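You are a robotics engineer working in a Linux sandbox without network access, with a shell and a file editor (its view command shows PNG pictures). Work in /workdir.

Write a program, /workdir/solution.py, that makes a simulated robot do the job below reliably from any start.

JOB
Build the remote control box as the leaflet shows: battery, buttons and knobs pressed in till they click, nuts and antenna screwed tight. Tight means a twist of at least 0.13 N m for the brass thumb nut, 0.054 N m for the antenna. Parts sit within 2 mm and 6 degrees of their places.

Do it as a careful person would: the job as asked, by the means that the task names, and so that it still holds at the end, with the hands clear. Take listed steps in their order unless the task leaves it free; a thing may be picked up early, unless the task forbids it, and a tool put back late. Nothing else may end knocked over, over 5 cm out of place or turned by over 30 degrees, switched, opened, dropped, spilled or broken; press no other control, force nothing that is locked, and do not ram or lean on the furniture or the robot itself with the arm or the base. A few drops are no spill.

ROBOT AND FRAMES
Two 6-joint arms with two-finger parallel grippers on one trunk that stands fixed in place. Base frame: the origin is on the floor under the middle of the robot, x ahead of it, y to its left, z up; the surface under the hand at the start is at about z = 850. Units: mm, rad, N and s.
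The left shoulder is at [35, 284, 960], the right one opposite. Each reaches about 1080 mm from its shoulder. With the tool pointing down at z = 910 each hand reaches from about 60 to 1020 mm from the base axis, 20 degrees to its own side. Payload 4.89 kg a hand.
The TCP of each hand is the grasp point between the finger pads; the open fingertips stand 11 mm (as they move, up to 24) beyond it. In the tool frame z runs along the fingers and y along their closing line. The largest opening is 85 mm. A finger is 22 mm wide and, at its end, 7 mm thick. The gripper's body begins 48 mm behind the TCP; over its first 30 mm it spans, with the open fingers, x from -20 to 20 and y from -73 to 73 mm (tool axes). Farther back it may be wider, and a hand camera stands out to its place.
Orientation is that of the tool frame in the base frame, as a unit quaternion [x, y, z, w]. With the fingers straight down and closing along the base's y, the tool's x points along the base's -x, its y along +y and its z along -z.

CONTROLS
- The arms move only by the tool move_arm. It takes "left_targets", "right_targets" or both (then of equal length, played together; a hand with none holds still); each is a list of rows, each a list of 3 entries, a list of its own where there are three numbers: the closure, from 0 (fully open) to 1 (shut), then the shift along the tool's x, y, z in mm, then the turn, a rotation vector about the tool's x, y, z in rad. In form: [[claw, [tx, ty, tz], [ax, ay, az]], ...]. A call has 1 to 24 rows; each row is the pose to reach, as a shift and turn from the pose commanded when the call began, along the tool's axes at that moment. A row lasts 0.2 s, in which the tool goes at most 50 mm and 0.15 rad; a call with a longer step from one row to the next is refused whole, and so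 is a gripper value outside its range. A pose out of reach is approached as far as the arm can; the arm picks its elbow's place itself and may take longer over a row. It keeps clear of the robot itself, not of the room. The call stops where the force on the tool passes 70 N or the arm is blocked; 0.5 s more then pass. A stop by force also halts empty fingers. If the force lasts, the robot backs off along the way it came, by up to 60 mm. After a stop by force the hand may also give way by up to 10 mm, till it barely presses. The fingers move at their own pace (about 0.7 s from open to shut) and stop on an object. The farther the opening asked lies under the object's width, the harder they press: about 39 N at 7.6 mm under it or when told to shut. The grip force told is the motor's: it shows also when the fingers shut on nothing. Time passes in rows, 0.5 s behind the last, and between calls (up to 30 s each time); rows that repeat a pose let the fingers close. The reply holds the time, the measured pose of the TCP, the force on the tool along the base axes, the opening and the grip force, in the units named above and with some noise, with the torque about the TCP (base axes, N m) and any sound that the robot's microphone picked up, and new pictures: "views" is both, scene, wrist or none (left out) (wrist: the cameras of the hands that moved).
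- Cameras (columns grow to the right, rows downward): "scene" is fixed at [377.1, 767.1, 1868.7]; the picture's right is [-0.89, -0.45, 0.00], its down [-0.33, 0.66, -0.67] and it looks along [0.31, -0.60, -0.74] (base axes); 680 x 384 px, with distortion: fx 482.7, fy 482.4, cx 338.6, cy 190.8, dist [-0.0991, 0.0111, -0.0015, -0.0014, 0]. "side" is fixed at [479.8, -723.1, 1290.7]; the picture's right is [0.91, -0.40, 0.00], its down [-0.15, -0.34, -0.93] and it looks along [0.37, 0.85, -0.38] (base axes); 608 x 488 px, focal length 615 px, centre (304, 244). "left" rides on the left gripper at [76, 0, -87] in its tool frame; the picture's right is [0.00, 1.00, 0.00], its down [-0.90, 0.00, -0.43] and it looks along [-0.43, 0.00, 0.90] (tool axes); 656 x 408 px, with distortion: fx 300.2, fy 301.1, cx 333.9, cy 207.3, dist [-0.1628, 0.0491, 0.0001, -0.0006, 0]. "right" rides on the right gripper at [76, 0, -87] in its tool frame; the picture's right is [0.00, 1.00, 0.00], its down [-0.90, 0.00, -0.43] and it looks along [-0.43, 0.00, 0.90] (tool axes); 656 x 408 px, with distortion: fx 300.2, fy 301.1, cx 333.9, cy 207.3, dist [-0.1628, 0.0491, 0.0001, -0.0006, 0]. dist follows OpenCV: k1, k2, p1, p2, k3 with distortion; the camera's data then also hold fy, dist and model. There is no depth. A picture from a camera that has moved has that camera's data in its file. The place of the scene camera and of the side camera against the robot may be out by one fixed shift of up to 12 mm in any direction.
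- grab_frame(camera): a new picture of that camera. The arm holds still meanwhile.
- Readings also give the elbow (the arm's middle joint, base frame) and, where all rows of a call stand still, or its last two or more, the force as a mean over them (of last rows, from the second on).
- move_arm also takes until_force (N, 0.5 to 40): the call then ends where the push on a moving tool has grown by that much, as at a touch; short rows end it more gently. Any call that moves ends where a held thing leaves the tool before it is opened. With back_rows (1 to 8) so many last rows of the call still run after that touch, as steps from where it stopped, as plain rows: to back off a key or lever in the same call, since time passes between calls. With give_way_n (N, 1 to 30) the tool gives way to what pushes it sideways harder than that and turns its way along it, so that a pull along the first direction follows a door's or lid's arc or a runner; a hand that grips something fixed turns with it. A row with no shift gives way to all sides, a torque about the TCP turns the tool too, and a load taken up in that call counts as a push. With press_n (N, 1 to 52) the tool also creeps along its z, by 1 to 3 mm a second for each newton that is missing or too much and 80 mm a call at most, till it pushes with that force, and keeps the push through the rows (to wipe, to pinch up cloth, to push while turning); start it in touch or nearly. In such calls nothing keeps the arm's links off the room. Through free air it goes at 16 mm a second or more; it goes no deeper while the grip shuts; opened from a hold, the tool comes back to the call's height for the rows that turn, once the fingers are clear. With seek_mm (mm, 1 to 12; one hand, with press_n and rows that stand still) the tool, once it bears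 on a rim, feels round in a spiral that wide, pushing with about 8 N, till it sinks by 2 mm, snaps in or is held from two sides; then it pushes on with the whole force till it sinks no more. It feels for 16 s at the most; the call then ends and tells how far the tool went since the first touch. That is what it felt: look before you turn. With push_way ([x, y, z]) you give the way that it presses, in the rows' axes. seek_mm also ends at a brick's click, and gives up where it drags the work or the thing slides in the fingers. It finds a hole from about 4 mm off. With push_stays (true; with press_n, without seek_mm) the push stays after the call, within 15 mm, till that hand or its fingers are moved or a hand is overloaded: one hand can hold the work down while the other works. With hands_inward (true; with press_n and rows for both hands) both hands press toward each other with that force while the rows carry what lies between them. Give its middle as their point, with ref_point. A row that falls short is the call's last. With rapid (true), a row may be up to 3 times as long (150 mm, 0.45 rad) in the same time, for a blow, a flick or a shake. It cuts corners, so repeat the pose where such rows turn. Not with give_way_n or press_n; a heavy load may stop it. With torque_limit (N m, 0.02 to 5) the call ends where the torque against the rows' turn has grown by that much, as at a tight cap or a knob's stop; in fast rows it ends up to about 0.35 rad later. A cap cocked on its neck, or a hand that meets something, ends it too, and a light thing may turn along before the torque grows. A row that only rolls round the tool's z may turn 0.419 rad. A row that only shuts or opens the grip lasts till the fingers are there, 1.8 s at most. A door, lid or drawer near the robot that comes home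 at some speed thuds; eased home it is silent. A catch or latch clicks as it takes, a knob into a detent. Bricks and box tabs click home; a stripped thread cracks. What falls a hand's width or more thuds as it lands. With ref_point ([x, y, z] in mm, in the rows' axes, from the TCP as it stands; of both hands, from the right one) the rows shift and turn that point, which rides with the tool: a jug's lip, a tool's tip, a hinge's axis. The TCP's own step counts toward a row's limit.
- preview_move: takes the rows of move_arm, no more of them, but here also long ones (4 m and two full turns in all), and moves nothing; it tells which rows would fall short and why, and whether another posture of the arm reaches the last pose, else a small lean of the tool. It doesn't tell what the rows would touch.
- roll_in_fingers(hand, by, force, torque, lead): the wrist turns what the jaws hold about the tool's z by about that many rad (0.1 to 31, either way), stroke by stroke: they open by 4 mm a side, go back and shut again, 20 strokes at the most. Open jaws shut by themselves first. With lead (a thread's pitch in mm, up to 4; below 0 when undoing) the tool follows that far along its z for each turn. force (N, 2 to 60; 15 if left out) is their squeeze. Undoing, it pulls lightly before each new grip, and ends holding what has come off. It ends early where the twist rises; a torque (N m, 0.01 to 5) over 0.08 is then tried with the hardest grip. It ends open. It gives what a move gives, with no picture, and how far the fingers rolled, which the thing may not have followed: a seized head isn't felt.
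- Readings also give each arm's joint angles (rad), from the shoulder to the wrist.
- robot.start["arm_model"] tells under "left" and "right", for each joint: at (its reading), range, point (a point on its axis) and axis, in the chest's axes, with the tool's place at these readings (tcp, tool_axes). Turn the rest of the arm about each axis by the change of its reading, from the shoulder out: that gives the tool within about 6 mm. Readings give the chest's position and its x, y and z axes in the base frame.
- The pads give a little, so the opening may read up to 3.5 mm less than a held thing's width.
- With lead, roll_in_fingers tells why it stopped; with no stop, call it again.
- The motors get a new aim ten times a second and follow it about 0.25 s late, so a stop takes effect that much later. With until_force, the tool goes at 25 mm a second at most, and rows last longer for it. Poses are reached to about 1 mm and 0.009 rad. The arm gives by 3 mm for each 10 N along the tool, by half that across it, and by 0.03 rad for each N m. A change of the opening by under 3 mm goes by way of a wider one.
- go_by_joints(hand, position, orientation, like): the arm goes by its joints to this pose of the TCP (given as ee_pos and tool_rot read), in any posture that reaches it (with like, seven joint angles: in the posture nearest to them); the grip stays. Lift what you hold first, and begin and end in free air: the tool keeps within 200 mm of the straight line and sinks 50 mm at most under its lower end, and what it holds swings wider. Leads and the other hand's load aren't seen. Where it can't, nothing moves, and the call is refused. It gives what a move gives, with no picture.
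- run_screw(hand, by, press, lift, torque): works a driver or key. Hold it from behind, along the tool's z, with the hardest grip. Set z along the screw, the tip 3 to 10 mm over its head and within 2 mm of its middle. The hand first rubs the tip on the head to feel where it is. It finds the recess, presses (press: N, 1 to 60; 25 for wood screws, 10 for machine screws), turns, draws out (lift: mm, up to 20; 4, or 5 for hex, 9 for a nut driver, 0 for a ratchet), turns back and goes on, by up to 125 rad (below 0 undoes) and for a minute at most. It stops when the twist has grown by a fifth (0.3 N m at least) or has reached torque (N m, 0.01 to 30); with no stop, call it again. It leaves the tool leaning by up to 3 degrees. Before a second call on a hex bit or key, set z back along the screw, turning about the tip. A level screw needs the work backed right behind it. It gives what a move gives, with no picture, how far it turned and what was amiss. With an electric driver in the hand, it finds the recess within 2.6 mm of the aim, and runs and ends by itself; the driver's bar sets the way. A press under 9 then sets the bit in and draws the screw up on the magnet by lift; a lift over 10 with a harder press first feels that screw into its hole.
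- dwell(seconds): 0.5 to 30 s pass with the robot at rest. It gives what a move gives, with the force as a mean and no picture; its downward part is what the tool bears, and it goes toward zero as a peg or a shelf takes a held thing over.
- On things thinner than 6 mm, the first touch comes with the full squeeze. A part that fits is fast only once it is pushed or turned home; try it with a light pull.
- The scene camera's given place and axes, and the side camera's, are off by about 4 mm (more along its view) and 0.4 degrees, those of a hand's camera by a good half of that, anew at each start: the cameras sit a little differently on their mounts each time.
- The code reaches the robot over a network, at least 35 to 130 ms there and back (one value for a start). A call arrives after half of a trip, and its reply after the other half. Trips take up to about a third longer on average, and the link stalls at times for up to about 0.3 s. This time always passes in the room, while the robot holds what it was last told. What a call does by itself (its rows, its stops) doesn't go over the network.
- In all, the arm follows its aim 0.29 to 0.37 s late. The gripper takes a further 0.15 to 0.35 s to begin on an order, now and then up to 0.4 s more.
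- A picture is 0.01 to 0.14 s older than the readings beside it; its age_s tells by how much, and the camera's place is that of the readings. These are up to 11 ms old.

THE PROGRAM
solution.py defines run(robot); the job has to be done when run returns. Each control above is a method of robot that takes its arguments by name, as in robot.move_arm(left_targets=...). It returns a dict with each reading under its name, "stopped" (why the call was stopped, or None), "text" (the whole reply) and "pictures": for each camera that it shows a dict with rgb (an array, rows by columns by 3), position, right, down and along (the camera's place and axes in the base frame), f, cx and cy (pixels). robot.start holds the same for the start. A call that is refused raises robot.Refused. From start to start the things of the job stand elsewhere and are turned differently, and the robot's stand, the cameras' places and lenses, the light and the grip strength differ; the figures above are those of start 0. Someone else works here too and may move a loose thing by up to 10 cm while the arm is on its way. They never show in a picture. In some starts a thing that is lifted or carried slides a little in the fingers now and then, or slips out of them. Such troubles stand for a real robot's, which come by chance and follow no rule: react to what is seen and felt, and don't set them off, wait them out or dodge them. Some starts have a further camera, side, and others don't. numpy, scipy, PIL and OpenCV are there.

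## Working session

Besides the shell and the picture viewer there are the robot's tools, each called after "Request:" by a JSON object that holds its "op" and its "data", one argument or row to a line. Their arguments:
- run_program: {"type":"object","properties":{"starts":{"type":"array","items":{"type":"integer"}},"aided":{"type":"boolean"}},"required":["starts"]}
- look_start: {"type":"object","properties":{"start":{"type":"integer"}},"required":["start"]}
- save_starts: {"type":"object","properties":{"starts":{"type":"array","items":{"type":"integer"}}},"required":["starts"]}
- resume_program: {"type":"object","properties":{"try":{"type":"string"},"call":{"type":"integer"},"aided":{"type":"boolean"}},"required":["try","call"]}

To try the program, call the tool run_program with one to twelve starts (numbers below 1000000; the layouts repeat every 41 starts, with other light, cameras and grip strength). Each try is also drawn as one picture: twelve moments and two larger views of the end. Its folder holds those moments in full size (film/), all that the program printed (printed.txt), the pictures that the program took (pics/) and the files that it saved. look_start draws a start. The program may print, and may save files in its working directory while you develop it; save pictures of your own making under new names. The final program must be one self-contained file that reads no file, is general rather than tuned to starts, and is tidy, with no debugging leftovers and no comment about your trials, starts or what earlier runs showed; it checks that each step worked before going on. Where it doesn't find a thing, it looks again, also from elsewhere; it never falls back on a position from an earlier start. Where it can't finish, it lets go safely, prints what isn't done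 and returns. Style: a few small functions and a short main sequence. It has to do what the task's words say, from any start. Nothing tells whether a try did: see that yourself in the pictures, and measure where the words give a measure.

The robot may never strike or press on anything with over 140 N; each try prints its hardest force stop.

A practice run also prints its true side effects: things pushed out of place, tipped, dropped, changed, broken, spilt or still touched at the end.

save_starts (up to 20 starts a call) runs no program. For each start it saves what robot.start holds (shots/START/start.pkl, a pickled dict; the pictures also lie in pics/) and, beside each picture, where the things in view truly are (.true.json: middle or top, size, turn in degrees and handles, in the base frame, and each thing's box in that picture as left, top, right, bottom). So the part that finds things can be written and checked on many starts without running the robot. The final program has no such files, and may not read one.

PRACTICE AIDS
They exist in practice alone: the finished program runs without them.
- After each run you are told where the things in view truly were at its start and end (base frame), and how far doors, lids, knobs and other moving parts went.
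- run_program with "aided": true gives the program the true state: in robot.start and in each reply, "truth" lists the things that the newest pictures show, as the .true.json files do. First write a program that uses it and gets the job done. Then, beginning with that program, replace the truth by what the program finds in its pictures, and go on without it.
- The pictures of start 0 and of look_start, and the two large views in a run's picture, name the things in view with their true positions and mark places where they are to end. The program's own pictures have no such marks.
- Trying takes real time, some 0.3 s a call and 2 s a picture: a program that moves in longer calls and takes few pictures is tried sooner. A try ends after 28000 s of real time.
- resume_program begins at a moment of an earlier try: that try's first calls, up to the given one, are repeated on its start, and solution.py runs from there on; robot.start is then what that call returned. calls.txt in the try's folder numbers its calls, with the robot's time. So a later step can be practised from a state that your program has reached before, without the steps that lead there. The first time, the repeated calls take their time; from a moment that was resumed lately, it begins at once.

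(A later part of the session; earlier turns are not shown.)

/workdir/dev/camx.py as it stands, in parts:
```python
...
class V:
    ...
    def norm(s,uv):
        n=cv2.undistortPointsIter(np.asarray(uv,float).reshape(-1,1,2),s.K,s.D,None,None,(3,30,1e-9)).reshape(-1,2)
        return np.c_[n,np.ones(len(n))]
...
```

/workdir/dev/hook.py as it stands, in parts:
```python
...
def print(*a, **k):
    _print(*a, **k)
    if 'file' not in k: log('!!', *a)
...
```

Request:
{"op": "run_program", "data": {
  "starts": [6060,1600,3241,4605,1718,5889,1442,6223,3420,6092,7366,2122]
}}

```text
start 6060: the program ran to its end; ended at 870 s after 388 calls; force stops 0; side effects: none; picture: runs/030_start6060/film.png
truly, at the start (base frame, mm): front panel middle [578.0, 280.0, 884.0], turned -90.0 degrees; nine-volt battery middle [520.0, -202.0, 868.0], turned -86.0 degrees; brass thumb nut middle [511.0, -101.0, 865.0], turned 137.0 degrees; brass thumb nut middle [809.0, -228.0, 856.0], turned 47.0 degrees; green push button middle [654.0, -322.0, 864.0], turned 131.0 degrees; yellow push button middle [584.0, -118.0, 873.0], turned 145.0 degrees; red push button middle [721.0, -176.0, 864.0], turned -117.0 degrees; blue push button middle [747.0, -298.0, 864.0], turned -25.0 degrees; encoder knob middle [624.0, -164.0, 867.0], turned 94.0 degrees; encoder knob middle [516.0, -274.0, 858.0], turned -159.0 degrees; encoder knob middle [650.0, -59.0, 867.0], turned -130.0 degrees; antenna middle [580.0, -215.0, 892.0], turned -90.0 degrees; control case middle [578.0, 70.0, 886.0], turned -90.0 degrees; green project board middle [578.0, 70.0, 861.0], turned -90.0 degrees; remote control leaflet middle [778.0, 70.0, 983.0], turned -90.0 degrees; battery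 pack middle [591.0, 462.0, 896.0], turned -90.0 degrees
truly, at the end (base frame, mm): front panel middle [579.0, 69.0, 916.0], turned -90.0 degrees; nine-volt battery middle [571.0, 29.0, 872.0], turned -90.0 degrees; brass thumb nut middle [623.0, -13.0, 914.0], turned 101.0 degrees; brass thumb nut middle [623.0, 151.0, 914.0], turned 46.0 degrees; green push button middle [585.0, 131.0, 902.0], turned 171.0 degrees; yellow push button middle [585.0, 95.0, 902.0], turned 158.0 degrees; red push button middle [547.0, 131.0, 902.0], turned -105.0 degrees; blue push button middle [547.0, 95.0, 902.0], turned 15.0 degrees; encoder knob middle [546.0, 39.0, 919.0], turned 114.0 degrees; encoder knob middle [546.0, -3.0, 919.0], turned -147.0 degrees; encoder knob middle [585.0, 18.0, 919.0], turned -150.0 degrees; antenna middle [622.0, 33.0, 943.0], turned -66.0 degrees; servo angle dial middle [541.0, 538.0, 889.0], turned to -0.0 degrees (shut -90.0, open 90.0); servo tester switch middle [537.0, 494.0, 882.0], turned to -12.0 degrees (shut -12.0, open 12.0); practice board middle [570.0, 640.0, 858.0], turned -86.0 degrees; servo tester middle [565.0, 500.0, 884.0], turned -90.0 degrees
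truly, parts that move: fourth-lowest-row fifth-from-left drawer slides from 0 (shut) to 118 (open) mm: 0 at the start, 0 to 0 on the way, 0 at the end; third-lowest-row centre-right drawer slides from 0 (shut) to 118 (open) mm: 0 at the start, 0 to 0 on the way, 0 at the end; servo tester switch turns from -12 (shut) to 12 (open) degrees: -12 at the start, -12 to -12 on the way, -12 at the end; sweep button slides from 0 (shut) to 3 (open) mm: -0 at the start, -0 to -0 on the way, -0 at the end; servo angle dial turns from -90 (shut) to 90 (open) degrees: -0 at the start, -0 to -0 on the way, -0 at the end; servo horn turns from -92 (shut) to 92 (open) degrees: -0 at the start, -0 to -0 on the way, -0 at the end; fourth-lowest-row far-right drawer slides from 0 (shut) to 118 (open) mm: 0 at the start, 0 to 0 on the way, 0 at the end; fifth-lowest-row far-right drawer slides from 0 (shut) to 118 (open) mm: 4 at the start, 4 to 4 on the way, 4 at the end
trouble: a part slipped out of the left hand
the box is built

start 1600: the program ran to its end; ended at 927 s after 381 calls; force stops 0; side effects: none; picture: runs/030_start1600/film.png
truly, at the start (base frame, mm): front panel middle [919.0, 156.0, 884.0], turned -179.0 degrees; nine-volt battery middle [578.0, -138.0, 868.0], turned 83.0 degrees; brass thumb nut middle [635.0, -97.0, 865.0], turned -135.0 degrees; brass thumb nut middle [675.0, -112.0, 865.0], turned 105.0 degrees; green push button middle [578.0, -322.0, 864.0], turned 144.0 degrees; yellow push button middle [725.0, -180.0, 873.0], turned -135.0 degrees; red push button middle [629.0, -233.0, 873.0], turned -2.0 degrees; blue push button middle [653.0, -168.0, 873.0], turned 88.0 degrees; encoder knob middle [765.0, -374.0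, 858.0], turned -109.0 degrees; encoder knob middle [653.0, -354.0, 858.0], turned 49.0 degrees; encoder knob middle [464.0, -268.0, 858.0], turned -129.0 degrees; antenna middle [576.0, -244.0, 892.0], turned -135.0 degrees
truly, at the end (base frame, mm): front panel middle [774.0, -42.0, 916.0], turned -135.0 degrees; nine-volt battery middle [741.0, -64.0, 872.0], turned -135.0 degrees; brass thumb nut middle [865.0, -15.0, 914.0], turned -121.0 degrees; brass thumb nut middle [748.0, -131.0, 914.0], turned -169.0 degrees; green push button middle [823.0, -2.0, 902.0], turned 145.0 degrees; yellow push button middle [797.0, -28.0, 902.0], turned -126.0 degrees; red push button middle [796.0, 25.0, 902.0], turned 27.0 degrees; blue push button middle [770.0, -1.0, 902.0], turned 100.0 degrees; encoder knob middle [742.0, -82.0, 919.0], turned 107.0 degrees; encoder knob middle [730.0, -39.0, 919.0], turned 76.0 degrees; encoder knob middle [700.0, -69.0, 919.0], turned -115.0 degrees; antenna middle [779.0, -97.0, 943.0], turned -123.0 degrees
truly, parts that move: sweep button slides from 0 (shut) to 3 (open) mm: -0 at the start, -0 to -0 on the way, -0 at the end; fourth-lowest-row fifth-from-left drawer slides from 0 (shut) to 118 (open) mm: 0 at the start, 0 to 0 on the way, 0 at the end; fourth-lowest-row far-right drawer slides from 0 (shut) to 118 (open) mm: 0 at the start, 0 to 0 on the way, 0 at the end; third-lowest-row far-right drawer slides from 0 (shut) to 118 (open) mm: 0 at the start, 0 to 0 on the way, 0 at the end; light switch turns from -26 (shut) to 26 (open) degrees: 26 at the start, 26 to 26 on the way, 26 at the end; second-lowest-row far-right drawer slides from 0 (shut) to 118 (open) mm: 0 at the start, 0 to 0 on the way, 0 at the end;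 bottom-row far-right drawer slides from 0 (shut) to 118 (open) mm: 0 at the start, 0 to 0 on the way, 0 at the end; servo tester switch turns from -12 (shut) to 12 (open) degrees: -12 at the start, -12 to -12 on the way, -12 at the end
the box is built

start 3241: the program ran to its end; ended at 907 s after 444 calls; force stops 0; side effects: none; picture: runs/030_start3241/film.png
truly, at the start (base frame, mm): front panel middle [878.0, 113.0, 884.0], turned -20.0 degrees; nine-volt battery middle [508.0, -228.0, 868.0], turned -131.0 degrees; brass thumb nut middle [559.0, -317.0, 865.0], turned -162.0 degrees; brass thumb nut middle [698.0, -423.0, 856.0], turned -117.0 degrees; green push button middle [678.0, -203.0, 873.0], turned -53.0 degrees; yellow push button middle [564.0, -160.0, 873.0], turned 36.0 degrees; red push button middle [632.0, -436.0, 864.0], turned 11.0 degrees; blue push button middle [615.0, -281.0, 873.0], turned -19.0 degrees; encoder knob middle [647.0, -361.0, 858.0], turned -164.0 degrees; encoder knob middle [621.0, -194.0, 867.0], turned 91.0 degrees; encoder knob middle [480.0, -378.0, 858.0], turned -10.0 degrees; antenna middle [541.0, -279.0, 892.0], turned -135.0 degrees; fifth-lowest-row far-right drawer middle [888.0, -476.0, 1112.0], slid to 4.0 (shut 0.0, open 118.0); fourth-lowest-row far-right drawer middle [891.0, -479.0, 1067.0], slid to 0.0 (shut 0.0, open 118.0); motors drawer middle [891.0, -479.0, 1157.0], slid to 0.0 (shut 0.0, open 118.0); control case middle [741.0, -76.0, 886.0], turned -135.0 degrees
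truly, at the end (base frame, mm): front panel middle [741.0, -75.0, 916.0], turned -135.0 degrees; nine-volt battery middle [708.0, -98.0, 872.0], turned -135.0 degrees; brass thumb nut middle [715.0, -165.0, 914.0], turned 19.0 degrees; brass thumb nut middle [831.0, -49.0, 914.0], turned -128.0 degrees; green push button middle [789.0, -36.0, 902.0], turned -60.0 degrees; yellow push button middle [764.0, -61.0, 902.0], turned 43.0 degrees; red push button middle [762.0, -9.0, 902.0], turned 47.0 degrees; blue push button middle [737.0, -34.0, 902.0], turned 5.0 degrees; encoder knob middle [697.0, -73.0, 919.0], turned -177.0 degrees; encoder knob middle [709.0, -116.0, 919.0], turned 97.0 degrees; encoder knob middle [667.0, -103.0, 919.0], turned 20.0 degrees; antenna middle [746.0, -131.0, 943.0], turned -128.0 degrees
truly, parts that move: fifth-lowest-row far-right drawer slides from 0 (shut) to 118 (open) mm: 4 at the start, 4 to 4 on the way, 4 at the end; fourth-lowest-row far-right drawer slides from 0 (shut) to 118 (open) mm: 0 at the start, 0 to 0 on the way, 0 at the end; motors drawer slides from 0 (shut) to 118 (open) mm: 0 at the start, 0 to 0 on the way, 0 at the end; fourth-lowest-row fifth-from-left drawer slides from 0 (shut) to 118 (open) mm: 0 at the start, 0 to 0 on the way, 0 at the end; sweep button slides from 0 (shut) to 3 (open) mm: -0 at the start, -0 to -0 on the way, -0 at the end; third-lowest-row far-right drawer slides from 0 (shut) to 118 (open) mm: 0 at the start, 0 to 0 on the way, 0 at the end; servo tester switch turns from -12 (shut) to 12 (open) degrees: -12 at the start, -12 to -12 on the way, -12 at the end; third-lowest-row centre-right drawer slides from 0 (shut) to 118 (open) mm: 0 at the start, 0 to 0 on the way, 0 at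 the end
the box is built

start 4605: the program ran to its end; ended at 845 s after 365 calls; force stops 0; side effects: none; picture: runs/030_start4605/film.png
truly, at the start (base frame, mm): front panel middle [712.0, 261.0, 882.0], turned -163.0 degrees; nine-volt battery middle [715.0, -175.0, 868.0], turned -98.0 degrees; brass thumb nut middle [718.0, -70.0, 865.0], turned -90.0 degrees; brass thumb nut middle [813.0, -58.0, 865.0], turned -118.0 degrees; green push button middle [1048.0, -220.0, 864.0], turned -162.0 degrees; yellow push button middle [757.0, -71.0, 873.0], turned -19.0 degrees; red push button middle [805.0, -296.0, 864.0], turned 22.0 degrees; blue push button middle [814.0, -160.0, 873.0], turned -33.0 degrees; encoder knob middle [724.0, -269.0, 858.0], turned -100.0 degrees; encoder knob middle [834.0, -102.0, 867.0], turned 129.0 degrees; encoder knob middle [881.0, -307.0, 858.0], turned -178.0 degrees; antenna middle [780.0, -215.0, 892.0], turned -90.0 degrees; control case middle [778.0, 70.0, 886.0], turned -90.0 degrees; green project board middle [778.0, 70.0, 861.0], turned -90.0 degrees; sweep button middle [737.0, 458.0, 883.0], slid to -0.0 (shut 0.0, open 3.0); battery pack middle [791.0, 462.0, 896.0], turned -90.0 degrees
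truly, at the end (base frame, mm): front panel middle [779.0, 68.0, 916.0], turned -90.0 degrees; nine-volt battery middle [771.0, 29.0, 872.0], turned -90.0 degrees; brass thumb nut middle [823.0, 151.0, 914.0], turned -100.0 degrees; brass thumb nut middle [823.0, -13.0, 914.0], turned -78.0 degrees; green push button middle [785.0, 130.0, 902.0], turned -100.0 degrees; yellow push button middle [785.0, 94.0, 902.0], turned -17.0 degrees; red push button middle [747.0, 130.0, 902.0], turned 57.0 degrees; blue push button middle [747.0, 94.0, 902.0], turned -11.0 degrees; encoder knob middle [746.0, 38.0, 919.0], turned -79.0 degrees; encoder knob middle [785.0, 17.0, 919.0], turned 109.0 degrees; encoder knob middle [746.0, -4.0, 919.0], turned -158.0 degrees; antenna middle [822.0, 33.0, 943.0], turned -54.0 degrees
truly, parts that move: sweep button slides from 0 (shut) to 3 (open) mm: -0 at the start, -0 to -0 on the way, -0 at the end; fourth-lowest-row fifth-from-left drawer slides from 0 (shut) to 118 (open) mm: 0 at the start, 0 to 0 on the way, 0 at the end; third-lowest-row centre-right drawer slides from 0 (shut) to 118 (open) mm: 0 at the start, 0 to 0 on the way, 0 at the end; servo tester switch turns from -12 (shut) to 12 (open) degrees: -12 at the start, -12 to -12 on the way, -12 at the end; fifth-lowest-row far-right drawer slides from 0 (shut) to 118 (open) mm: 4 at the start, 4 to 4 on the way, 4 at the end; fourth-lowest-row far-right drawer slides from 0 (shut) to 118 (open) mm: 0 at the start, 0 to 0 on the way, 0 at the end; motors drawer slides from 0 (shut) to 118 (open) mm: 0 at the start, 0 to 0 on the way, 0 at the end; third-lowest-row far-right drawer slides from 0 (shut) to 118 (open) mm: 0 at the start, 0 to 0 on the way, 0 at the end
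the box is built

start 1718: the program ran to its end; ended at 1073 s after 474 calls; force stops 0; side effects: none; picture: runs/030_start1718/film.png
truly, at the start (base frame, mm): front panel middle [947.0, 164.0, 884.0], turned -122.0 degrees; nine-volt battery middle [617.0, -270.0, 864.0], turned 176.0 degrees; brass thumb nut middle [515.0, -217.0, 856.0], turned -153.0 degrees; brass thumb nut middle [779.0, -336.0, 856.0], turned 79.0 degrees; green push button middle [689.0, -216.0, 873.0], turned -135.0 degrees; yellow push button middle [760.0, -145.0, 873.0], turned -135.0 degrees; red push button middle [573.0, -324.0, 864.0], turned -175.0 degrees; blue push button middle [637.0, -84.0, 873.0], turned 169.0 degrees; encoder knob middle [562.0, -239.0, 858.0], turned -129.0 degrees; encoder knob middle [591.0, -147.0, 867.0], turned 13.0 degrees; encoder knob middle [735.0, -182.0, 867.0], turned 156.0 degrees; antenna middle [612.0, -208.0, 892.0], turned -135.0 degrees; control case middle [812.0, -5.0, 886.0], turned -135.0 degrees; green project board middle [812.0, -5.0, 861.0], turned -135.0 degrees
truly, at the end (base frame, mm): front panel middle [812.0, -7.0, 916.0], turned -135.0 degrees; nine-volt battery middle [777.0, -29.0, 872.0], turned -134.0 degrees; brass thumb nut middle [901.0, 20.0, 914.0], turned -170.0 degrees; brass thumb nut middle [784.0, -95.0, 914.0], turned -30.0 degrees; green push button middle [860.0, 32.0, 902.0], turned -120.0 degrees; yellow push button middle [834.0, 7.0, 902.0], turned -143.0 degrees; red push button middle [833.0, 59.0, 902.0], turned -141.0 degrees; blue push button middle [808.0, 34.0, 902.0], turned 167.0 degrees; encoder knob middle [737.0, -34.0, 919.0], turned -18.0 degrees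; encoder knob middle [767.0, -5.0, 919.0], turned 3.0 degrees; encoder knob middle [780.0, -47.0, 919.0], turned 111.0 degrees; antenna middle [816.0, -63.0, 943.0], turned -122.0 degrees
truly, parts that move: fourth-lowest-row fifth-from-left drawer slides from 0 (shut) to 118 (open) mm: 0 at the start, 0 to 0 on the way, 0 at the end; third-lowest-row centre-right drawer slides from 0 (shut) to 118 (open) mm: 0 at the start, 0 to 0 on the way, 0 at the end; servo tester switch turns from -12 (shut) to 12 (open) degrees: -12 at the start, -12 to -12 on the way, -12 at the end; sweep button slides from 0 (shut) to 3 (open) mm: -0 at the start, -0 to -0 on the way, -0 at the end; third-lowest-row far-right drawer slides from 0 (shut) to 118 (open) mm: 0 at the start, 0 to 0 on the way, 0 at the end; second-lowest-row far-right drawer slides from 0 (shut) to 118 (open) mm: 0 at the start, 0 to 0 on the way, 0 at the end; fourth-lowest-row seventh-from-left drawer slides from 0 (shut) to 118 (open) mm: 0 at the start, 0 to 0 on the way, 0 at the end; fifth-lowest-row seventh-from-left drawer slides from 0 (shut) to 118 (open) mm: 0 at the start, 0 to 0 on the way, 0 at the end
the box is built

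start 5889: the program ran to its end; ended at 912 s after 397 calls; force stops 0; side effects: none; picture: runs/030_start5889/film.png
truly, at the start (base frame, mm): front panel middle [996.0, 178.0, 884.0], turned -135.0 degrees; nine-volt battery middle [586.0, -219.0, 859.0], turned 31.0 degrees; brass thumb nut middle [706.0, -27.0, 865.0], turned -135.0 degrees; brass thumb nut middle [804.0, -124.0, 865.0], turned -63.0 degrees; green push button middle [798.0, -290.0, 864.0], turned 163.0 degrees; yellow push button middle [689.0, -227.0, 873.0], turned 48.0 degrees; red push button middle [746.0, -163.0, 873.0], turned 147.0 degrees; blue push button middle [610.0, -285.0, 864.0], turned -125.0 degrees; encoder knob middle [655.0, -112.0, 867.0], turned -95.0 degrees; encoder knob middle [716.0, -101.0, 867.0], turned -135.0 degrees; encoder knob middle [548.0, -177.0, 858.0], turned 153.0 degrees; antenna middle [647.0, -173.0, 892.0], turned -135.0 degrees
truly, at the end (base frame, mm): front panel middle [848.0, 29.0, 916.0], turned -135.0 degrees; nine-volt battery middle [814.0, 7.0, 872.0], turned -134.0 degrees; brass thumb nut middle [821.0, -60.0, 914.0], turned -49.0 degrees; brass thumb nut middle [937.0, 56.0, 914.0], turned -77.0 degrees; green push button middle [896.0, 69.0, 902.0], turned -167.0 degrees; yellow push button middle [871.0, 43.0, 902.0], turned 111.0 degrees; red push button middle [870.0, 96.0, 902.0], turned -159.0 degrees; blue push button middle [844.0, 70.0, 902.0], turned -102.0 degrees; encoder knob middle [803.0, 32.0, 919.0], turned -90.0 degrees; encoder knob middle [816.0, -11.0, 919.0], turned -131.0 degrees; encoder knob middle [774.0, 2.0, 919.0], turned 166.0 degrees; antenna middle [853.0, -27.0,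 943.0], turned -99.0 degrees
truly, parts that move: sweep button slides from 0 (shut) to 3 (open) mm: -0 at the start, -0 to -0 on the way, -0 at the end; fourth-lowest-row far-right drawer slides from 0 (shut) to 118 (open) mm: 0 at the start, 0 to 0 on the way, 0 at the end; fifth-lowest-row far-right drawer slides from 0 (shut) to 118 (open) mm: 4 at the start, 4 to 4 on the way, 4 at the end; motors drawer slides from 0 (shut) to 118 (open) mm: 0 at the start, 0 to 0 on the way, 0 at the end; bottom-row far-right drawer slides from 0 (shut) to 118 (open) mm: 0 at the start, 0 to 0 on the way, 0 at the end; third-lowest-row far-right drawer slides from 0 (shut) to 118 (open) mm: 0 at the start, 0 to 0 on the way, 0 at the end; second-lowest-row far-right drawer slides from 0 (shut) to 118 (open) mm: 0 at the start, 0 to 0 on the way, 0 at the end
the box is built

start 1442: the program ran to its end; ended at 1028 s after 481 calls; force stops 0; side effects: none; picture: runs/030_start1442/film.png
truly, at the start (base frame, mm): front panel middle [890.0, 72.0, 884.0], turned -135.0 degrees; nine-volt battery middle [546.0, -185.0, 868.0], turned -106.0 degrees; brass thumb nut middle [530.0, -349.0, 856.0], turned -48.0 degrees; brass thumb nut middle [723.0, -403.0, 856.0], turned 0.0 degrees; green push button middle [654.0, -249.0, 873.0], turned 74.0 degrees; yellow push button middle [641.0, -447.0, 864.0], turned -80.0 degrees; red push button middle [483.0, -245.0, 873.0], turned -141.0 degrees; blue push button middle [583.0, -322.0, 873.0], turned -135.0 degrees; encoder knob middle [611.0, -164.0, 867.0], turned -50.0 degrees; encoder knob middle [698.0, -223.0, 867.0], turned -36.0 degrees; encoder knob middle [467.0, -363.0, 858.0], turned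 -20.0 degrees; antenna middle [541.0, -279.0, 892.0], turned -135.0 degrees; control case middle [741.0, -76.0, 886.0], turned -135.0 degrees
truly, at the end (base frame, mm): front panel middle [741.0, -73.0, 916.0], turned -135.0 degrees; nine-volt battery middle [707.0, -96.0, 872.0], turned -135.0 degrees; brass thumb nut middle [830.0, -46.0, 914.0], turned 21.0 degrees; brass thumb nut middle [714.0, -163.0, 914.0], turned 50.0 degrees; green push button middle [789.0, -33.0, 902.0], turned 104.0 degrees; yellow push button middle [764.0, -58.0, 902.0], turned -41.0 degrees; red push button middle [762.0, -6.0, 902.0], turned -122.0 degrees; blue push button middle [737.0, -32.0, 902.0], turned -53.0 degrees; encoder knob middle [696.0, -70.0, 919.0], turned -45.0 degrees; encoder knob middle [709.0, -113.0, 919.0], turned -63.0 degrees; encoder knob middle [667.0, -100.0, 919.0], turned 5.0 degrees; antenna middle [746.0, -128.0, 943.0], turned -124.0 degrees
truly, parts that move: fourth-lowest-row fifth-from-left drawer slides from 0 (shut) to 118 (open) mm: 0 at the start, 0 to 0 on the way, 0 at the end; sweep button slides from 0 (shut) to 3 (open) mm: -0 at the start, -0 to -0 on the way, -0 at the end; fifth-lowest-row far-right drawer slides from 0 (shut) to 118 (open) mm: 4 at the start, 4 to 4 on the way, 4 at the end; fourth-lowest-row far-right drawer slides from 0 (shut) to 118 (open) mm: 0 at the start, 0 to 0 on the way, 0 at the end; motors drawer slides from 0 (shut) to 118 (open) mm: 0 at the start, 0 to 0 on the way, 0 at the end; third-lowest-row far-right drawer slides from 0 (shut) to 118 (open) mm: 0 at the start, 0 to 0 on the way, 0 at the end; second-lowest-row far-right drawer slides from 0 (shut) to 118 (open) mm: 0 at the start, 0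 to 0 on the way, 0 at the end; bottom-row far-right drawer slides from 0 (shut) to 118 (open) mm: 0 at the start, 0 to 0 on the way, 0 at the end
trouble: the nut is not where it was
trouble: a part slipped out of the right hand
trouble: a part slipped out of the right hand
the box is built

start 6223: the program ran to its end; ended at 812 s after 377 calls; force stops 0; side effects: none; picture: runs/030_start6223/film.png
truly, at the start (base frame, mm): front panel middle [966.0, 77.0, 884.0], turned -146.0 degrees; nine-volt battery middle [760.0, -397.0, 859.0], turned -144.0 degrees; brass thumb nut middle [685.0, -309.0, 865.0], turned -130.0 degrees; brass thumb nut middle [820.0, -472.0, 856.0], turned -144.0 degrees; green push button middle [741.0, -278.0, 873.0], turned -61.0 degrees; yellow push button middle [796.0, -251.0, 873.0], turned -135.0 degrees; red push button middle [532.0, -385.0, 864.0], turned -29.0 degrees; blue push button middle [677.0, -463.0, 864.0], turned 146.0 degrees; encoder knob middle [718.0, -179.0, 867.0], turned 125.0 degrees; encoder knob middle [634.0, -279.0, 867.0], turned -113.0 degrees; encoder knob middle [576.0, -356.0, 858.0], turned 114.0 degrees; antenna middle [647.0, -315.0, 892.0], turned -135.0 degrees; fifth-lowest-row far-right drawer middle [994.0, -511.0, 1112.0], slid to 4.0 (shut 0.0, open 118.0); motors drawer middle [997.0, -514.0, 1157.0], slid to 0.0 (shut 0.0, open 118.0); fourth-lowest-row far-right drawer middle [997.0, -514.0, 1067.0], slid to 0.0 (shut 0.0, open 118.0); breadboard middle [1005.0, -480.0, 1195.0], turned -141.0 degrees
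truly, at the end (base frame, mm): front panel middle [846.0, -111.0, 916.0], turned -135.0 degrees; nine-volt battery middle [813.0, -134.0, 872.0], turned -135.0 degrees; brass thumb nut middle [820.0, -200.0, 914.0], turned -159.0 degrees; brass thumb nut middle [936.0, -84.0, 914.0], turned -117.0 degrees; green push button middle [895.0, -72.0, 902.0], turned -43.0 degrees; yellow push button middle [869.0, -97.0, 902.0], turned -123.0 degrees; red push button middle [868.0, -45.0, 902.0], turned 2.0 degrees; blue push button middle [842.0, -70.0, 902.0], turned 175.0 degrees; encoder knob middle [815.0, -151.0, 919.0], turned 135.0 degrees; encoder knob middle [802.0, -109.0, 919.0], turned -162.0 degrees; encoder knob middle [772.0, -139.0, 919.0], turned 131.0 degrees; antenna middle [851.0, -167.0, 943.0], turned -120.0 degrees
truly, parts that move: fifth-lowest-row far-right drawer slides from 0 (shut) to 118 (open) mm: 4 at the start, 4 to 4 on the way, 4 at the end; motors drawer slides from 0 (shut) to 118 (open) mm: 0 at the start, 0 to 0 on the way, 0 at the end; fourth-lowest-row far-right drawer slides from 0 (shut) to 118 (open) mm: 0 at the start, 0 to 0 on the way, 0 at the end; fourth-lowest-row fifth-from-left drawer slides from 0 (shut) to 118 (open) mm: 0 at the start, 0 to 0 on the way, 0 at the end; sweep button slides from 0 (shut) to 3 (open) mm: -0 at the start, -0 to -0 on the way, -0 at the end; third-lowest-row far-right drawer slides from 0 (shut) to 118 (open) mm: 0 at the start, 0 to 0 on the way, 0 at the end; second-lowest-row far-right drawer slides from 0 (shut) to 118 (open) mm: 0 at the start, 0 to 0 on the way, 0 at the end; bottom-row far-right drawer slides from 0 (shut) to 118 (open) mm: 0 at the start, 0 to 0 on the way, 0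 at the end
the box is built

start 3420: the program ran to its end; ended at 1007 s after 486 calls; force stops 0; side effects: none; picture: runs/030_start3420/film.png
truly, at the start (base frame, mm): front panel middle [925.0, 108.0, 884.0], turned -135.0 degrees; nine-volt battery middle [470.0, -281.0, 859.0], turned -129.0 degrees; brass thumb nut middle [549.0, -192.0, 865.0], turned -78.0 degrees; brass thumb nut middle [536.0, -280.0, 856.0], turned 148.0 degrees; green push button middle [630.0, -182.0, 873.0], turned 1.0 degrees; yellow push button middle [725.0, -180.0, 873.0], turned -135.0 degrees; red push button middle [689.0, -216.0, 873.0], turned -135.0 degrees; blue push button middle [589.0, -341.0, 863.0], turned -56.0 degrees; encoder knob middle [655.0, -141.0, 867.0], turned -62.0 degrees; encoder knob middle [703.0, -348.0, 858.0], turned 46.0 degrees; encoder knob middle [597.0, -405.0, 858.0], turned 78.0 degrees; antenna middle [576.0, -244.0, 892.0], turned -135.0 degrees; motors drawer middle [926.0, -443.0, 1157.0], slid to 0.0 (shut 0.0, open 118.0); fifth-lowest-row far-right drawer middle [923.0, -441.0, 1112.0], slid to 4.0 (shut 0.0, open 118.0); proto drawer middle [947.0, -422.0, 1200.0], slid to 0.0 (shut 0.0, open 118.0); fourth-lowest-row far-right drawer middle [926.0, -443.0, 1067.0], slid to 0.0 (shut 0.0, open 118.0)
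truly, at the end (base frame, mm): front panel middle [776.0, -41.0, 916.0], turned -135.0 degrees; nine-volt battery middle [742.0, -64.0, 872.0], turned -135.0 degrees; brass thumb nut middle [749.0, -131.0, 914.0], turned -102.0 degrees; brass thumb nut middle [866.0, -15.0, 914.0], turned 145.0 degrees; green push button middle [824.0, -1.0, 902.0], turned 8.0 degrees; yellow push button middle [799.0, -27.0, 902.0], turned -123.0 degrees; red push button middle [798.0, 25.0, 902.0], turned -71.0 degrees; blue push button middle [772.0, 0.0, 902.0], turned -56.0 degrees; encoder knob middle [744.0, -81.0, 919.0], turned -58.0 degrees; encoder knob middle [732.0, -39.0, 919.0], turned 73.0 degrees; encoder knob middle [702.0, -68.0, 919.0], turned 112.0 degrees; antenna middle [781.0, -97.0, 943.0], turned -102.0 degrees
truly, parts that move: motors drawer slides from 0 (shut) to 118 (open) mm: 0 at the start, 0 to 0 on the way, 0 at the end; fifth-lowest-row far-right drawer slides from 0 (shut) to 118 (open) mm: 4 at the start, 4 to 4 on the way, 4 at the end; proto drawer slides from 0 (shut) to 118 (open) mm: 0 at the start, 0 to 0 on the way, 0 at the end; fourth-lowest-row far-right drawer slides from 0 (shut) to 118 (open) mm: 0 at the start, 0 to 0 on the way, 0 at the end; sweep button slides from 0 (shut) to 3 (open) mm: -0 at the start, -0 to -0 on the way, -0 at the end; fourth-lowest-row fifth-from-left drawer slides from 0 (shut) to 118 (open) mm: 0 at the start, 0 to 0 on the way, 0 at the end; light switch turns from -26 (shut) to 26 (open) degrees: 26 at the start, 26 to 26 on the way, 26 at the end; second-lowest-row far-right drawer slides from 0 (shut) to 118 (open) mm: 0 at the start, 0 to 0 on the way, 0 at the end
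the box is built

start 6092: the program ran to its end; ended at 907 s after 398 calls; force stops 0; side effects: none; picture: runs/030_start6092/film.png
truly, at the start (base frame, mm): front panel middle [960.0, 72.0, 884.0], turned -135.0 degrees; nine-volt battery middle [583.0, -414.0, 859.0], turned -47.0 degrees; brass thumb nut middle [670.0, -133.0, 865.0], turned -135.0 degrees; brass thumb nut middle [651.0, -221.0, 865.0], turned 21.0 degrees; green push button middle [663.0, -290.0, 873.0], turned 121.0 degrees; yellow push button middle [726.0, -252.0, 873.0], turned 18.0 degrees; red push button middle [724.0, -369.0, 864.0], turned -54.0 degrees; blue push button middle [773.0, -409.0, 864.0], turned 139.0 degrees; encoder knob middle [663.0, -176.0, 867.0], turned -28.0 degrees; encoder knob middle [508.0, -300.0, 858.0], turned 12.0 degrees; encoder knob middle [650.0, -437.0, 858.0], turned -175.0 degrees; antenna middle [612.0, -279.0, 892.0], turned -135.0 degrees
truly, at the end (base frame, mm): front panel middle [811.0, -78.0, 916.0], turned -135.0 degrees; nine-volt battery middle [778.0, -100.0, 872.0], turned -135.0 degrees; brass thumb nut middle [785.0, -166.0, 914.0], turned -65.0 degrees; brass thumb nut middle [901.0, -51.0, 914.0], turned 104.0 degrees; green push button middle [860.0, -38.0, 902.0], turned 145.0 degrees; yellow push button middle [834.0, -64.0, 902.0], turned 38.0 degrees; red push button middle [833.0, -11.0, 902.0], turned -32.0 degrees; blue push button middle [807.0, -37.0, 902.0], turned 169.0 degrees; encoder knob middle [779.0, -118.0, 919.0], turned -29.0 degrees; encoder knob middle [767.0, -75.0, 919.0], turned 31.0 degrees; encoder knob middle [737.0, -105.0, 919.0], turned -149.0 degrees; antenna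 middle [816.0, -133.0, 943.0], turned -122.0 degrees
truly, parts that move: fourth-lowest-row fifth-from-left drawer slides from 0 (shut) to 118 (open) mm: 0 at the start, 0 to 0 on the way, 0 at the end; sweep button slides from 0 (shut) to 3 (open) mm: -0 at the start, -0 to -0 on the way, -0 at the end; fifth-lowest-row far-right drawer slides from 0 (shut) to 118 (open) mm: 4 at the start, 4 to 4 on the way, 4 at the end; fourth-lowest-row far-right drawer slides from 0 (shut) to 118 (open) mm: 0 at the start, 0 to 0 on the way, 0 at the end; motors drawer slides from 0 (shut) to 118 (open) mm: 0 at the start, 0 to 0 on the way, 0 at the end; third-lowest-row far-right drawer slides from 0 (shut) to 118 (open) mm: 0 at the start, 0 to 0 on the way, 0 at the end; second-lowest-row far-right drawer slides from 0 (shut) to 118 (open) mm: 0 at the start, 0 to 0 on the way, 0 at the end; bottom-row far-right drawer slides from 0 (shut) to 118 (open) mm: 0 at the start, 0 to 0 on the way, 0 at the end
the box is built

start 7366: the program ran to its end; ended at 1056 s after 526 calls; force stops 0; side effects: none; picture: runs/030_start7366/film.png
truly, at the start (base frame, mm): front panel middle [1031.0, 72.0, 884.0], turned -135.0 degrees; nine-volt battery middle [585.0, -325.0, 859.0], turned -95.0 degrees; brass thumb nut middle [764.0, -138.0, 865.0], turned -67.0 degrees; brass thumb nut middle [771.0, -406.0, 856.0], turned -86.0 degrees; green push button middle [791.0, -260.0, 873.0], turned 34.0 degrees; yellow push button middle [833.0, -392.0, 864.0], turned -164.0 degrees; red push button middle [828.0, -210.0, 873.0], turned -22.0 degrees; blue push button middle [665.0, -236.0, 873.0], turned -131.0 degrees; encoder knob middle [663.0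, -386.0, 858.0], turned -16.0 degrees; encoder knob middle [765.0, -222.0, 867.0], turned 165.0 degrees; encoder knob middle [716.0, -324.0, 867.0], turned 7.0 degrees; antenna middle [682.0, -279.0, 892.0], turned -135.0 degrees; fifth-lowest-row far-right drawer middle [1030.0, -476.0, 1112.0], slid to 4.0 (shut 0.0, open 118.0); motors drawer middle [1032.0, -479.0, 1157.0], slid to 0.0 (shut 0.0, open 118.0); fourth-lowest-row far-right drawer middle [1032.0, -479.0, 1067.0], slid to 0.0 (shut 0.0, open 118.0); proto drawer middle [1053.0, -457.0, 1200.0], slid to 0.0 (shut 0.0, open 118.0)
truly, at the end (base frame, mm): front panel middle [879.0, -78.0, 916.0], turned -136.0 degrees; nine-volt battery middle [845.0, -100.0, 872.0], turned -135.0 degrees; brass thumb nut middle [851.0, -167.0, 914.0], turned -160.0 degrees; brass thumb nut middle [968.0, -52.0, 914.0], turned -88.0 degrees; green push button middle [927.0, -39.0, 902.0], turned 33.0 degrees; yellow push button middle [902.0, -64.0, 902.0], turned -133.0 degrees; red push button middle [901.0, -12.0, 902.0], turned -13.0 degrees; blue push button middle [875.0, -37.0, 902.0], turned -55.0 degrees; encoder knob middle [804.0, -104.0, 919.0], turned 7.0 degrees; encoder knob middle [846.0, -118.0, 919.0], turned 169.0 degrees; encoder knob middle [834.0, -75.0, 919.0], turned 54.0 degrees; antenna middle [883.0, -134.0, 943.0], turned -127.0 degrees
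truly, parts that move: fifth-lowest-row far-right drawer slides from 0 (shut) to 118 (open) mm: 4 at the start, 4 to 4 on the way, 4 at the end; motors drawer slides from 0 (shut) to 118 (open) mm: 0 at the start, 0 to 0 on the way, 0 at the end; fourth-lowest-row far-right drawer slides from 0 (shut) to 118 (open) mm: 0 at the start, 0 to 0 on the way, 0 at the end; proto drawer slides from 0 (shut) to 118 (open) mm: 0 at the start, 0 to 0 on the way, 0 at the end; sweep button slides from 0 (shut) to 3 (open) mm: -0 at the start, -0 to -0 on the way, -0 at the end; fourth-lowest-row fifth-from-left drawer slides from 0 (shut) to 118 (open) mm: 0 at the start, 0 to 0 on the way, 0 at the end; third-lowest-row far-right drawer slides from 0 (shut) to 118 (open) mm: 0 at the start, 0 to 0 on the way, 0 at the end; bottom-row centre-right drawer slides from 0 (shut) to 118 (open) mm: 0 at the start, 0 to 0 on the way, 0 at the end
trouble: the nut did not screw down tight
the box is built

start 2122: the program ran to its end; ended at 1114 s after 490 calls; force stops 0; side effects: none; picture: runs/030_start2122/film.png
truly, at the start (base frame, mm): front panel middle [984.0, 196.0, 884.0], turned 172.0 degrees; nine-volt battery middle [740.0, -83.0, 868.0], turned 141.0 degrees; brass thumb nut middle [706.0, -27.0, 865.0], turned -135.0 degrees; brass thumb nut middle [783.0, -348.0, 856.0], turned -154.0 degrees; green push button middle [574.0, -172.0, 863.0], turned 145.0 degrees; yellow push button middle [727.0, -162.0, 873.0], turned 111.0 degrees; red push button middle [668.0, -121.0, 873.0], turned 21.0 degrees; blue push button middle [689.0, -216.0, 873.0], turned -135.0 degrees; encoder knob middle [827.0, -327.0, 858.0], turned 28.0 degrees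; encoder knob middle [540.0, -184.0, 858.0], turned 43.0 degrees; encoder knob middle [623.0, -271.0, 858.0], turned 37.0 degrees; antenna middle [647.0, -173.0, 892.0], turned -135.0 degrees; control case middle [847.0, 30.0, 886.0], turned -135.0 degrees; green project board middle [847.0, 30.0, 861.0], turned -135.0 degrees; fifth-lowest-row far-right drawer middle [994.0, -370.0, 1112.0], slid to 4.0 (shut 0.0, open 118.0)
truly, at the end (base frame, mm): front panel middle [846.0, 29.0, 916.0], turned -135.0 degrees; nine-volt battery middle [813.0, 6.0, 872.0], turned -135.0 degrees; brass thumb nut middle [820.0, -60.0, 914.0], turned -57.0 degrees; brass thumb nut middle [936.0, 56.0, 914.0], turned -158.0 degrees; green push button middle [895.0, 68.0, 902.0], turned 77.0 degrees; yellow push button middle [869.0, 43.0, 902.0], turned 112.0 degrees; red push button middle [868.0, 95.0, 902.0], turned 37.0 degrees; blue push button middle [842.0, 70.0, 902.0], turned -66.0 degrees; encoder knob middle [814.0, -11.0, 919.0], turned -87.0 degrees; encoder knob middle [802.0, 31.0, 919.0], turned 54.0 degrees; encoder knob middle [772.0, 2.0, 919.0], turned 58.0 degrees; antenna middle [851.0, -27.0, 943.0], turned -77.0 degrees
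truly, parts that move: fifth-lowest-row far-right drawer slides from 0 (shut) to 118 (open) mm: 4 at the start, 4 to 4 on the way, 4 at the end; fourth-lowest-row seventh-from-left drawer slides from 0 (shut) to 118 (open) mm: 0 at the start, 0 to 0 on the way, 0 at the end; fourth-lowest-row fifth-from-left drawer slides from 0 (shut) to 118 (open) mm: 0 at the start, 0 to 0 on the way, 0 at the end; sweep button slides from 0 (shut) to 3 (open) mm: -0 at the start, -0 to -0 on the way, -0 at the end; fourth-lowest-row far-right drawer slides from 0 (shut) to 118 (open) mm: 0 at the start, 0 to 0 on the way, 0 at the end; motors drawer slides from 0 (shut) to 118 (open) mm: 0 at the start, 0 to 0 on the way, 0 at the end; third-lowest-row far-right drawer slides from 0 (shut) to 118 (open) mm: 0 at the start, 0 to 0 on the way, 0 at the end; second-lowest-row far-right drawer slides from 0 (shut) to 118 (open) mm: 0 at the start, 0 to 0 on the way, 0 at the end
the box is built
```

```bash
cd /workdir && md5sum solution.py && cat runs/030_start7366/printed.txt && wc -l runs/030_start7366/calls.txt && cut -c1-170 runs/030_start7366/calls.txt | sed -n 1,4p && grep -n -i -E "roll_in|torque_limit" runs/030_start7366/calls.txt | cut -c1-220 | head -70; ls runs/030_start7366/film
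```

```text
3e1606cee1371c210e3c3962870412ab  solution.py
trouble: the nut did not screw down tight
the box is built
526 runs/030_start7366/calls.txt
1 5.5 s move_arm
2 8.5 s move_arm
3 8.6 s grab_frame
4 11.2 s move_arm
00_0s.png
01_40s.png
02_84s.png
03_126s.png
04_186s.png
05_241s.png
06_337s.png
07_427s.png
08_591s.png
09_833s.png
10_924s.png
11_1056s.png
```

View /workdir/runs/030_start7366/film.png

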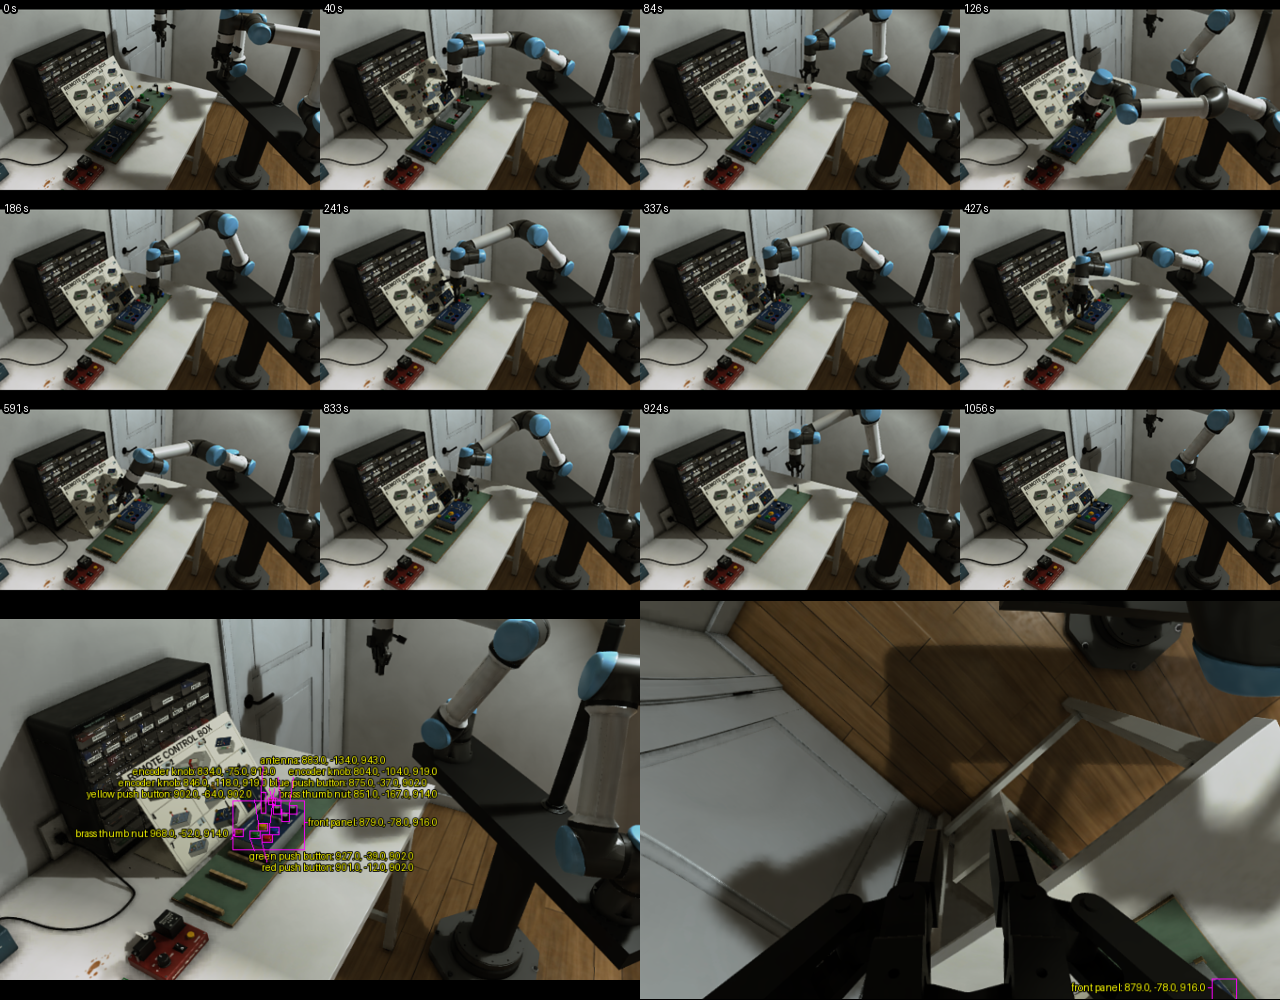

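```bash
cd /workdir && grep -n "did not screw down tight" solution.py; grep -n "^def " solution.py | sed -n 60,140p | cut -c1-150
```

```text
1375:    raise Trouble(f'the {arm.held.kind} did not screw down tight')
1218:def line_up(bench, arm, seat):
1236:def note_slide(arm, higher):
1241:def insert(bench, arm, seat):
1263:def press_home(bench, arm, kind, seat):
1278:def check_panel(bench, arm, seat):
1290:def held_point(arm):
1294:def stroke_range(bench, arm, seat):
1308:def stroke(arm, opening, angle, drift=0 * UP, **options):
1319:def start_thread(bench, arm, seat):
1346:def pull_tight(arm, angle):
1357:def tighten(bench, arm, seat):
1385:def install(bench, kind, seat):
1415:def recover(bench):
1428:def withdraw(bench):
1433:def persist(bench, action, *arguments):
1448:def run(robot):
```

```bash
cd /workdir && sed -n 1319,1454p solution.py
```

```text
def start_thread(bench, arm, seat):
    """Set the held part on its thread and turn it until it holds against a light pull."""
    spec, (ahead, behind) = SPECS[arm.held.kind], stroke_range(bench, arm, seat)
    if ahead < 120:
        stroke(arm, 0, -min(behind, 120 - ahead))
    misses = [0, 0, 1.2, -1.2, 2.4, -2.4]
    for _ in range(14):
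        home = shift(*misses[0] * np.cross(arm.aim[:3, 1], UP)) @ line_up(bench, arm, seat)
        arm.move(raised(home, spec.lands + 2))
        arm.feel(raised(home, spec.lands - 5), 3, step=1)
        higher = arm.pose[2, 3] - home[2, 3] - spec.lands
        if higher > 2.2:
            note_slide(arm, higher)
        elif distance(arm.pose[:2, 3], home[:2, 3]) < 1.1:
            off_axis = (bench.box.point(*seat) - place_of(home @ arm.held.pose)) * [1, 1, 0]
            arm.held = arm.held.at(shift(*off_axis @ home[:3, :3]) @ arm.held.pose)
            angle = min(150, stroke_range(bench, arm, seat)[0])
            arm.play([raised(home, spec.lands + higher - 1.5)])
            stroke(arm, 0, angle, -UP * angle / 360)
            if is_fast(arm):
                return
            stroke(arm, 0, -angle)
            misses.append(misses.pop(0))
        arm.move(raised(home, spec.lands + max(higher, 0) + 6))
    raise Trouble(f'the {arm.held.kind} does not take the thread')


def pull_tight(arm, angle):
    """Turn the seated part on in small steps, up to twice the twist asked or as far as the grip bears.
    Returns whether the twist, measured about the part's axis, was well over what is asked."""
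    asked, twists, most = SPECS[arm.held.kind].twist, [], 0
    while len(twists) < angle / 2 and most < 2 * asked:
        stroke(arm, 0, 2)
        twists.append((arm.torque + np.cross(place_of(arm.pose) - held_point(arm), arm.force) / 1000)[2])
        most = max(most, sum(twists[-3:]) / 3)
    return most > asked + 0.03


def tighten(bench, arm, seat):
    """Screw the held part down stroke by stroke, and pull it tight once the twist has ended a stroke at its seat."""
    spec, foot, lowest = SPECS[arm.held.kind], held_point(arm), bench.box.point(*seat)[2]
    seated, turned = False, 0
    while turned < 360 * (spec.lands + 4) and arm.gap > arm.width - 4:
        ahead, behind = stroke_range(bench, arm, seat)
        angle = min(ahead + behind, 100 if seated else 360)
        foot = np.append(foot[:2] + np.clip(arm.force[:2] / 10, -0.5, 0.5), min(foot[2], held_point(arm)[2]))
        stroke(arm, arm.width + 6, min(0, ahead - angle), foot - held_point(arm))
        turned += max(angle, 30)
        if not seated:
            sink = min(angle / 360, foot[2] - lowest)
            stopped = stroke(arm, spec.squeeze, angle, -sink * UP, torque_limit=spec.twist + 0.015)
            seated = stopped and min(foot[2], held_point(arm)[2]) < lowest + 2
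        elif pull_tight(arm, angle):
            return
        else:
            seated = False
    raise Trouble(f'the {arm.held.kind} did not screw down tight')


# ---------------------------------------------------------------- the job

STEPS = [('battery', (40, -7.8, CASE_FLOOR)), ('panel', (0, 0, PANEL_FACE)), *[('nut', (*at, PANEL_FACE)) for at in STUDS[::-1]],
         *[(colour + ' button', (*at, PANEL_FACE - 20)) for colour, at in RINGS.items()],
         *[('knob', (*at, PANEL_FACE + 3)) for at in SHAFTS], ('antenna', (*POST, PANEL_FACE + 2))]


def install(bench, kind, seat):
    """Take a part of this kind to its seat and make it fast there."""
    if kind == 'panel' or bench.disturbed:
        views = measure_box(bench, bench.left if kind == 'panel' else bench.right, (-45, 45))
        if views and kind != 'panel':
            scan(bench, views, bench.box.point(), (100, 63), kind, only=True)
    arm, fast = fetch(bench, kind, seat)
    if SPECS[kind].twist:
        if not fast:
            start_thread(bench, arm, seat)
        try:
            tighten(bench, arm, seat)
        finally:
            if arm.held:
                let_go(arm)
    elif fast:
        let_go(arm)
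    else:
        insert(bench, arm, seat)
        if kind != 'panel':
            press_home(bench, arm, kind, seat)
    if kind == 'panel':
        check_panel(bench, arm, seat)
    else:
        bench.box = bench.box.joined(kind, seat)
    bench.seats.append(seat)
    bench.disturbed = False
    bench.refresh()


def recover(bench):
    """Put back what a hand still holds, and get both hands up and empty."""
    bench.disturbed = True
    for arm in (bench.left, bench.right):
        if arm.held and arm.gap > arm.width - 4 and not is_fast(arm):
            arm.move(arm.lifted(arm.aim, arm.aim[2, 3] + 15))
            put_down(bench, arm, arm.source)
        arm.held = None
        if arm.aim[2, 3] < TABLE + 130:
            arm.grip(max(arm.opening, arm.gap + 6))
            arm.move(arm.backed(arm.aim, 50))


def withdraw(bench):
    for arm in (bench.left, bench.right):
        arm.park()


def persist(bench, action, *arguments):
    """Try an action a few times. Returns whether it worked."""
    for _ in range(7):
        try:
            action(bench, *arguments)
            return True
        except Exception as trouble:
            print('trouble:', trouble)
            try:
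                recover(bench)
            except Exception as trouble:
                print('trouble in getting clear:', trouble)
    return False


def run(robot):
    bench, steps = Bench(robot), list(STEPS)
    if persist(bench, find_things):
        while steps and persist(bench, install, *steps[0]):
            steps.pop(0)
    persist(bench, withdraw)
    print('not done: ' + ', '.join(kind for kind, _ in steps) if steps else 'the box is built')
```

```bash
cd /workdir && cat > /tmp/chk.py <<'E'
import numpy as np
# end places told for batch 030: panel, battery, nuts, green, yellow, red, blue, knobs, antenna
D={
6060:[(579,69),(571,29),(623,-13),(623,151),(585,131),(585,95),(547,131),(547,95),(546,39),(546,-3),(585,18),(622,33)],
1600:[(774,-42),(741,-64),(865,-15),(748,-131),(823,-2),(797,-28),(796,25),(770,-1),(742,-82),(730,-39),(700,-69),(779,-97)],
3241:[(741,-75),(708,-98),(715,-165),(831,-49),(789,-36),(764,-61),(762,-9),(737,-34),(697,-73),(709,-116),(667,-103),(746,-131)],
4605:[(779,68),(771,29),(823,151),(823,-13),(785,130),(785,94),(747,130),(747,94),(746,38),(785,17),(746,-4),(822,33)],
1718:[(812,-7),(777,-29),(901,20),(784,-95),(860,32),(834,7),(833,59),(808,34),(737,-34),(767,-5),(780,-47),(816,-63)],
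5889:[(848,29),(814,7),(821,-60),(937,56),(896,69),(871,43),(870,96),(844,70),(803,32),(816,-11),(774,2),(853,-27)],
1442:[(741,-73),(707,-96),(830,-46),(714,-163),(789,-33),(764,-58),(762,-6),(737,-32),(696,-70),(709,-113),(667,-100),(746,-128)],
6223:[(846,-111),(813,-134),(820,-200),(936,-84),(895,-72),(869,-97),(868,-45),(842,-70),(815,-151),(802,-109),(772,-139),(851,-167)],
3420:[(776,-41),(742,-64),(749,-131),(866,-15),(824,-1),(799,-27),(798,25),(772,0),(744,-81),(732,-39),(702,-68),(781,-97)],
6092:[(811,-78),(778,-100),(785,-166),(901,-51),(860,-38),(834,-64),(833,-11),(807,-37),(779,-118),(767,-75),(737,-105),(816,-133)],
7366:[(879,-78),(845,-100),(851,-167),(968,-52),(927,-39),(902,-64),(901,-12),(875,-37),(804,-104),(846,-118),(834,-75),(883,-134)],
2122:[(846,29),(813,6),(820,-60),(936,56),(895,68),(869,43),(868,95),(842,70),(814,-11),(802,31),(772,2),(851,-27)]}
ref=np.array([(0,0),(40,-8),(82,44),(-82,44),(-62,6),(-26,6),(-62,-32),(-26,-32),(30,-33),(72,-33),(51,6),(36,43)],float)
for s,p in D.items():
    p=np.array(p,float); a=np.radians(-90 if s in(6060,4605) else -135)
    R=lambda a:np.array([[np.cos(a),-np.sin(a)],[np.sin(a),np.cos(a)]])
    q=(p-p[0])@R(a)
    idx=[np.argmin(np.linalg.norm(ref-v,axis=1)) for v in q]
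    A=ref[idx]-ref[idx].mean(0);B=p-p.mean(0)
    a=np.arctan2((A[:,0]*B[:,1]-A[:,1]*B[:,0]).sum(),(A*B).sum())
    e=np.linalg.norm(B-A@R(a).T,axis=1)
    print(s,len(set(idx)),idx[4:8]==[4,5,6,7],'max off %.1f mm'%e.max())
E
python3 /tmp/chk.py; cat runs/029_*/printed.txt runs/030_*/printed.txt | sort | uniq -c
```

```text
6060 12 True max off 0.0 mm
1600 12 True max off 1.3 mm
3241 12 True max off 0.8 mm
4605 12 True max off 0.7 mm
1718 12 True max off 0.8 mm
5889 12 True max off 0.7 mm
1442 12 True max off 1.2 mm
6223 12 True max off 0.6 mm
3420 12 True max off 0.9 mm
6092 12 True max off 0.9 mm
7366 12 True max off 0.6 mm
2122 12 True max off 0.7 mm
     24 the box is built
      1 trouble: a part slipped out of the left hand
      4 trouble: a part slipped out of the right hand
      1 trouble: the battery is not where it was
      1 trouble: the blue button is not where it was
      1 trouble: the fingers did not get the red button
      1 trouble: the nut did not screw down tight
      2 trouble: the nut is not where it was
```

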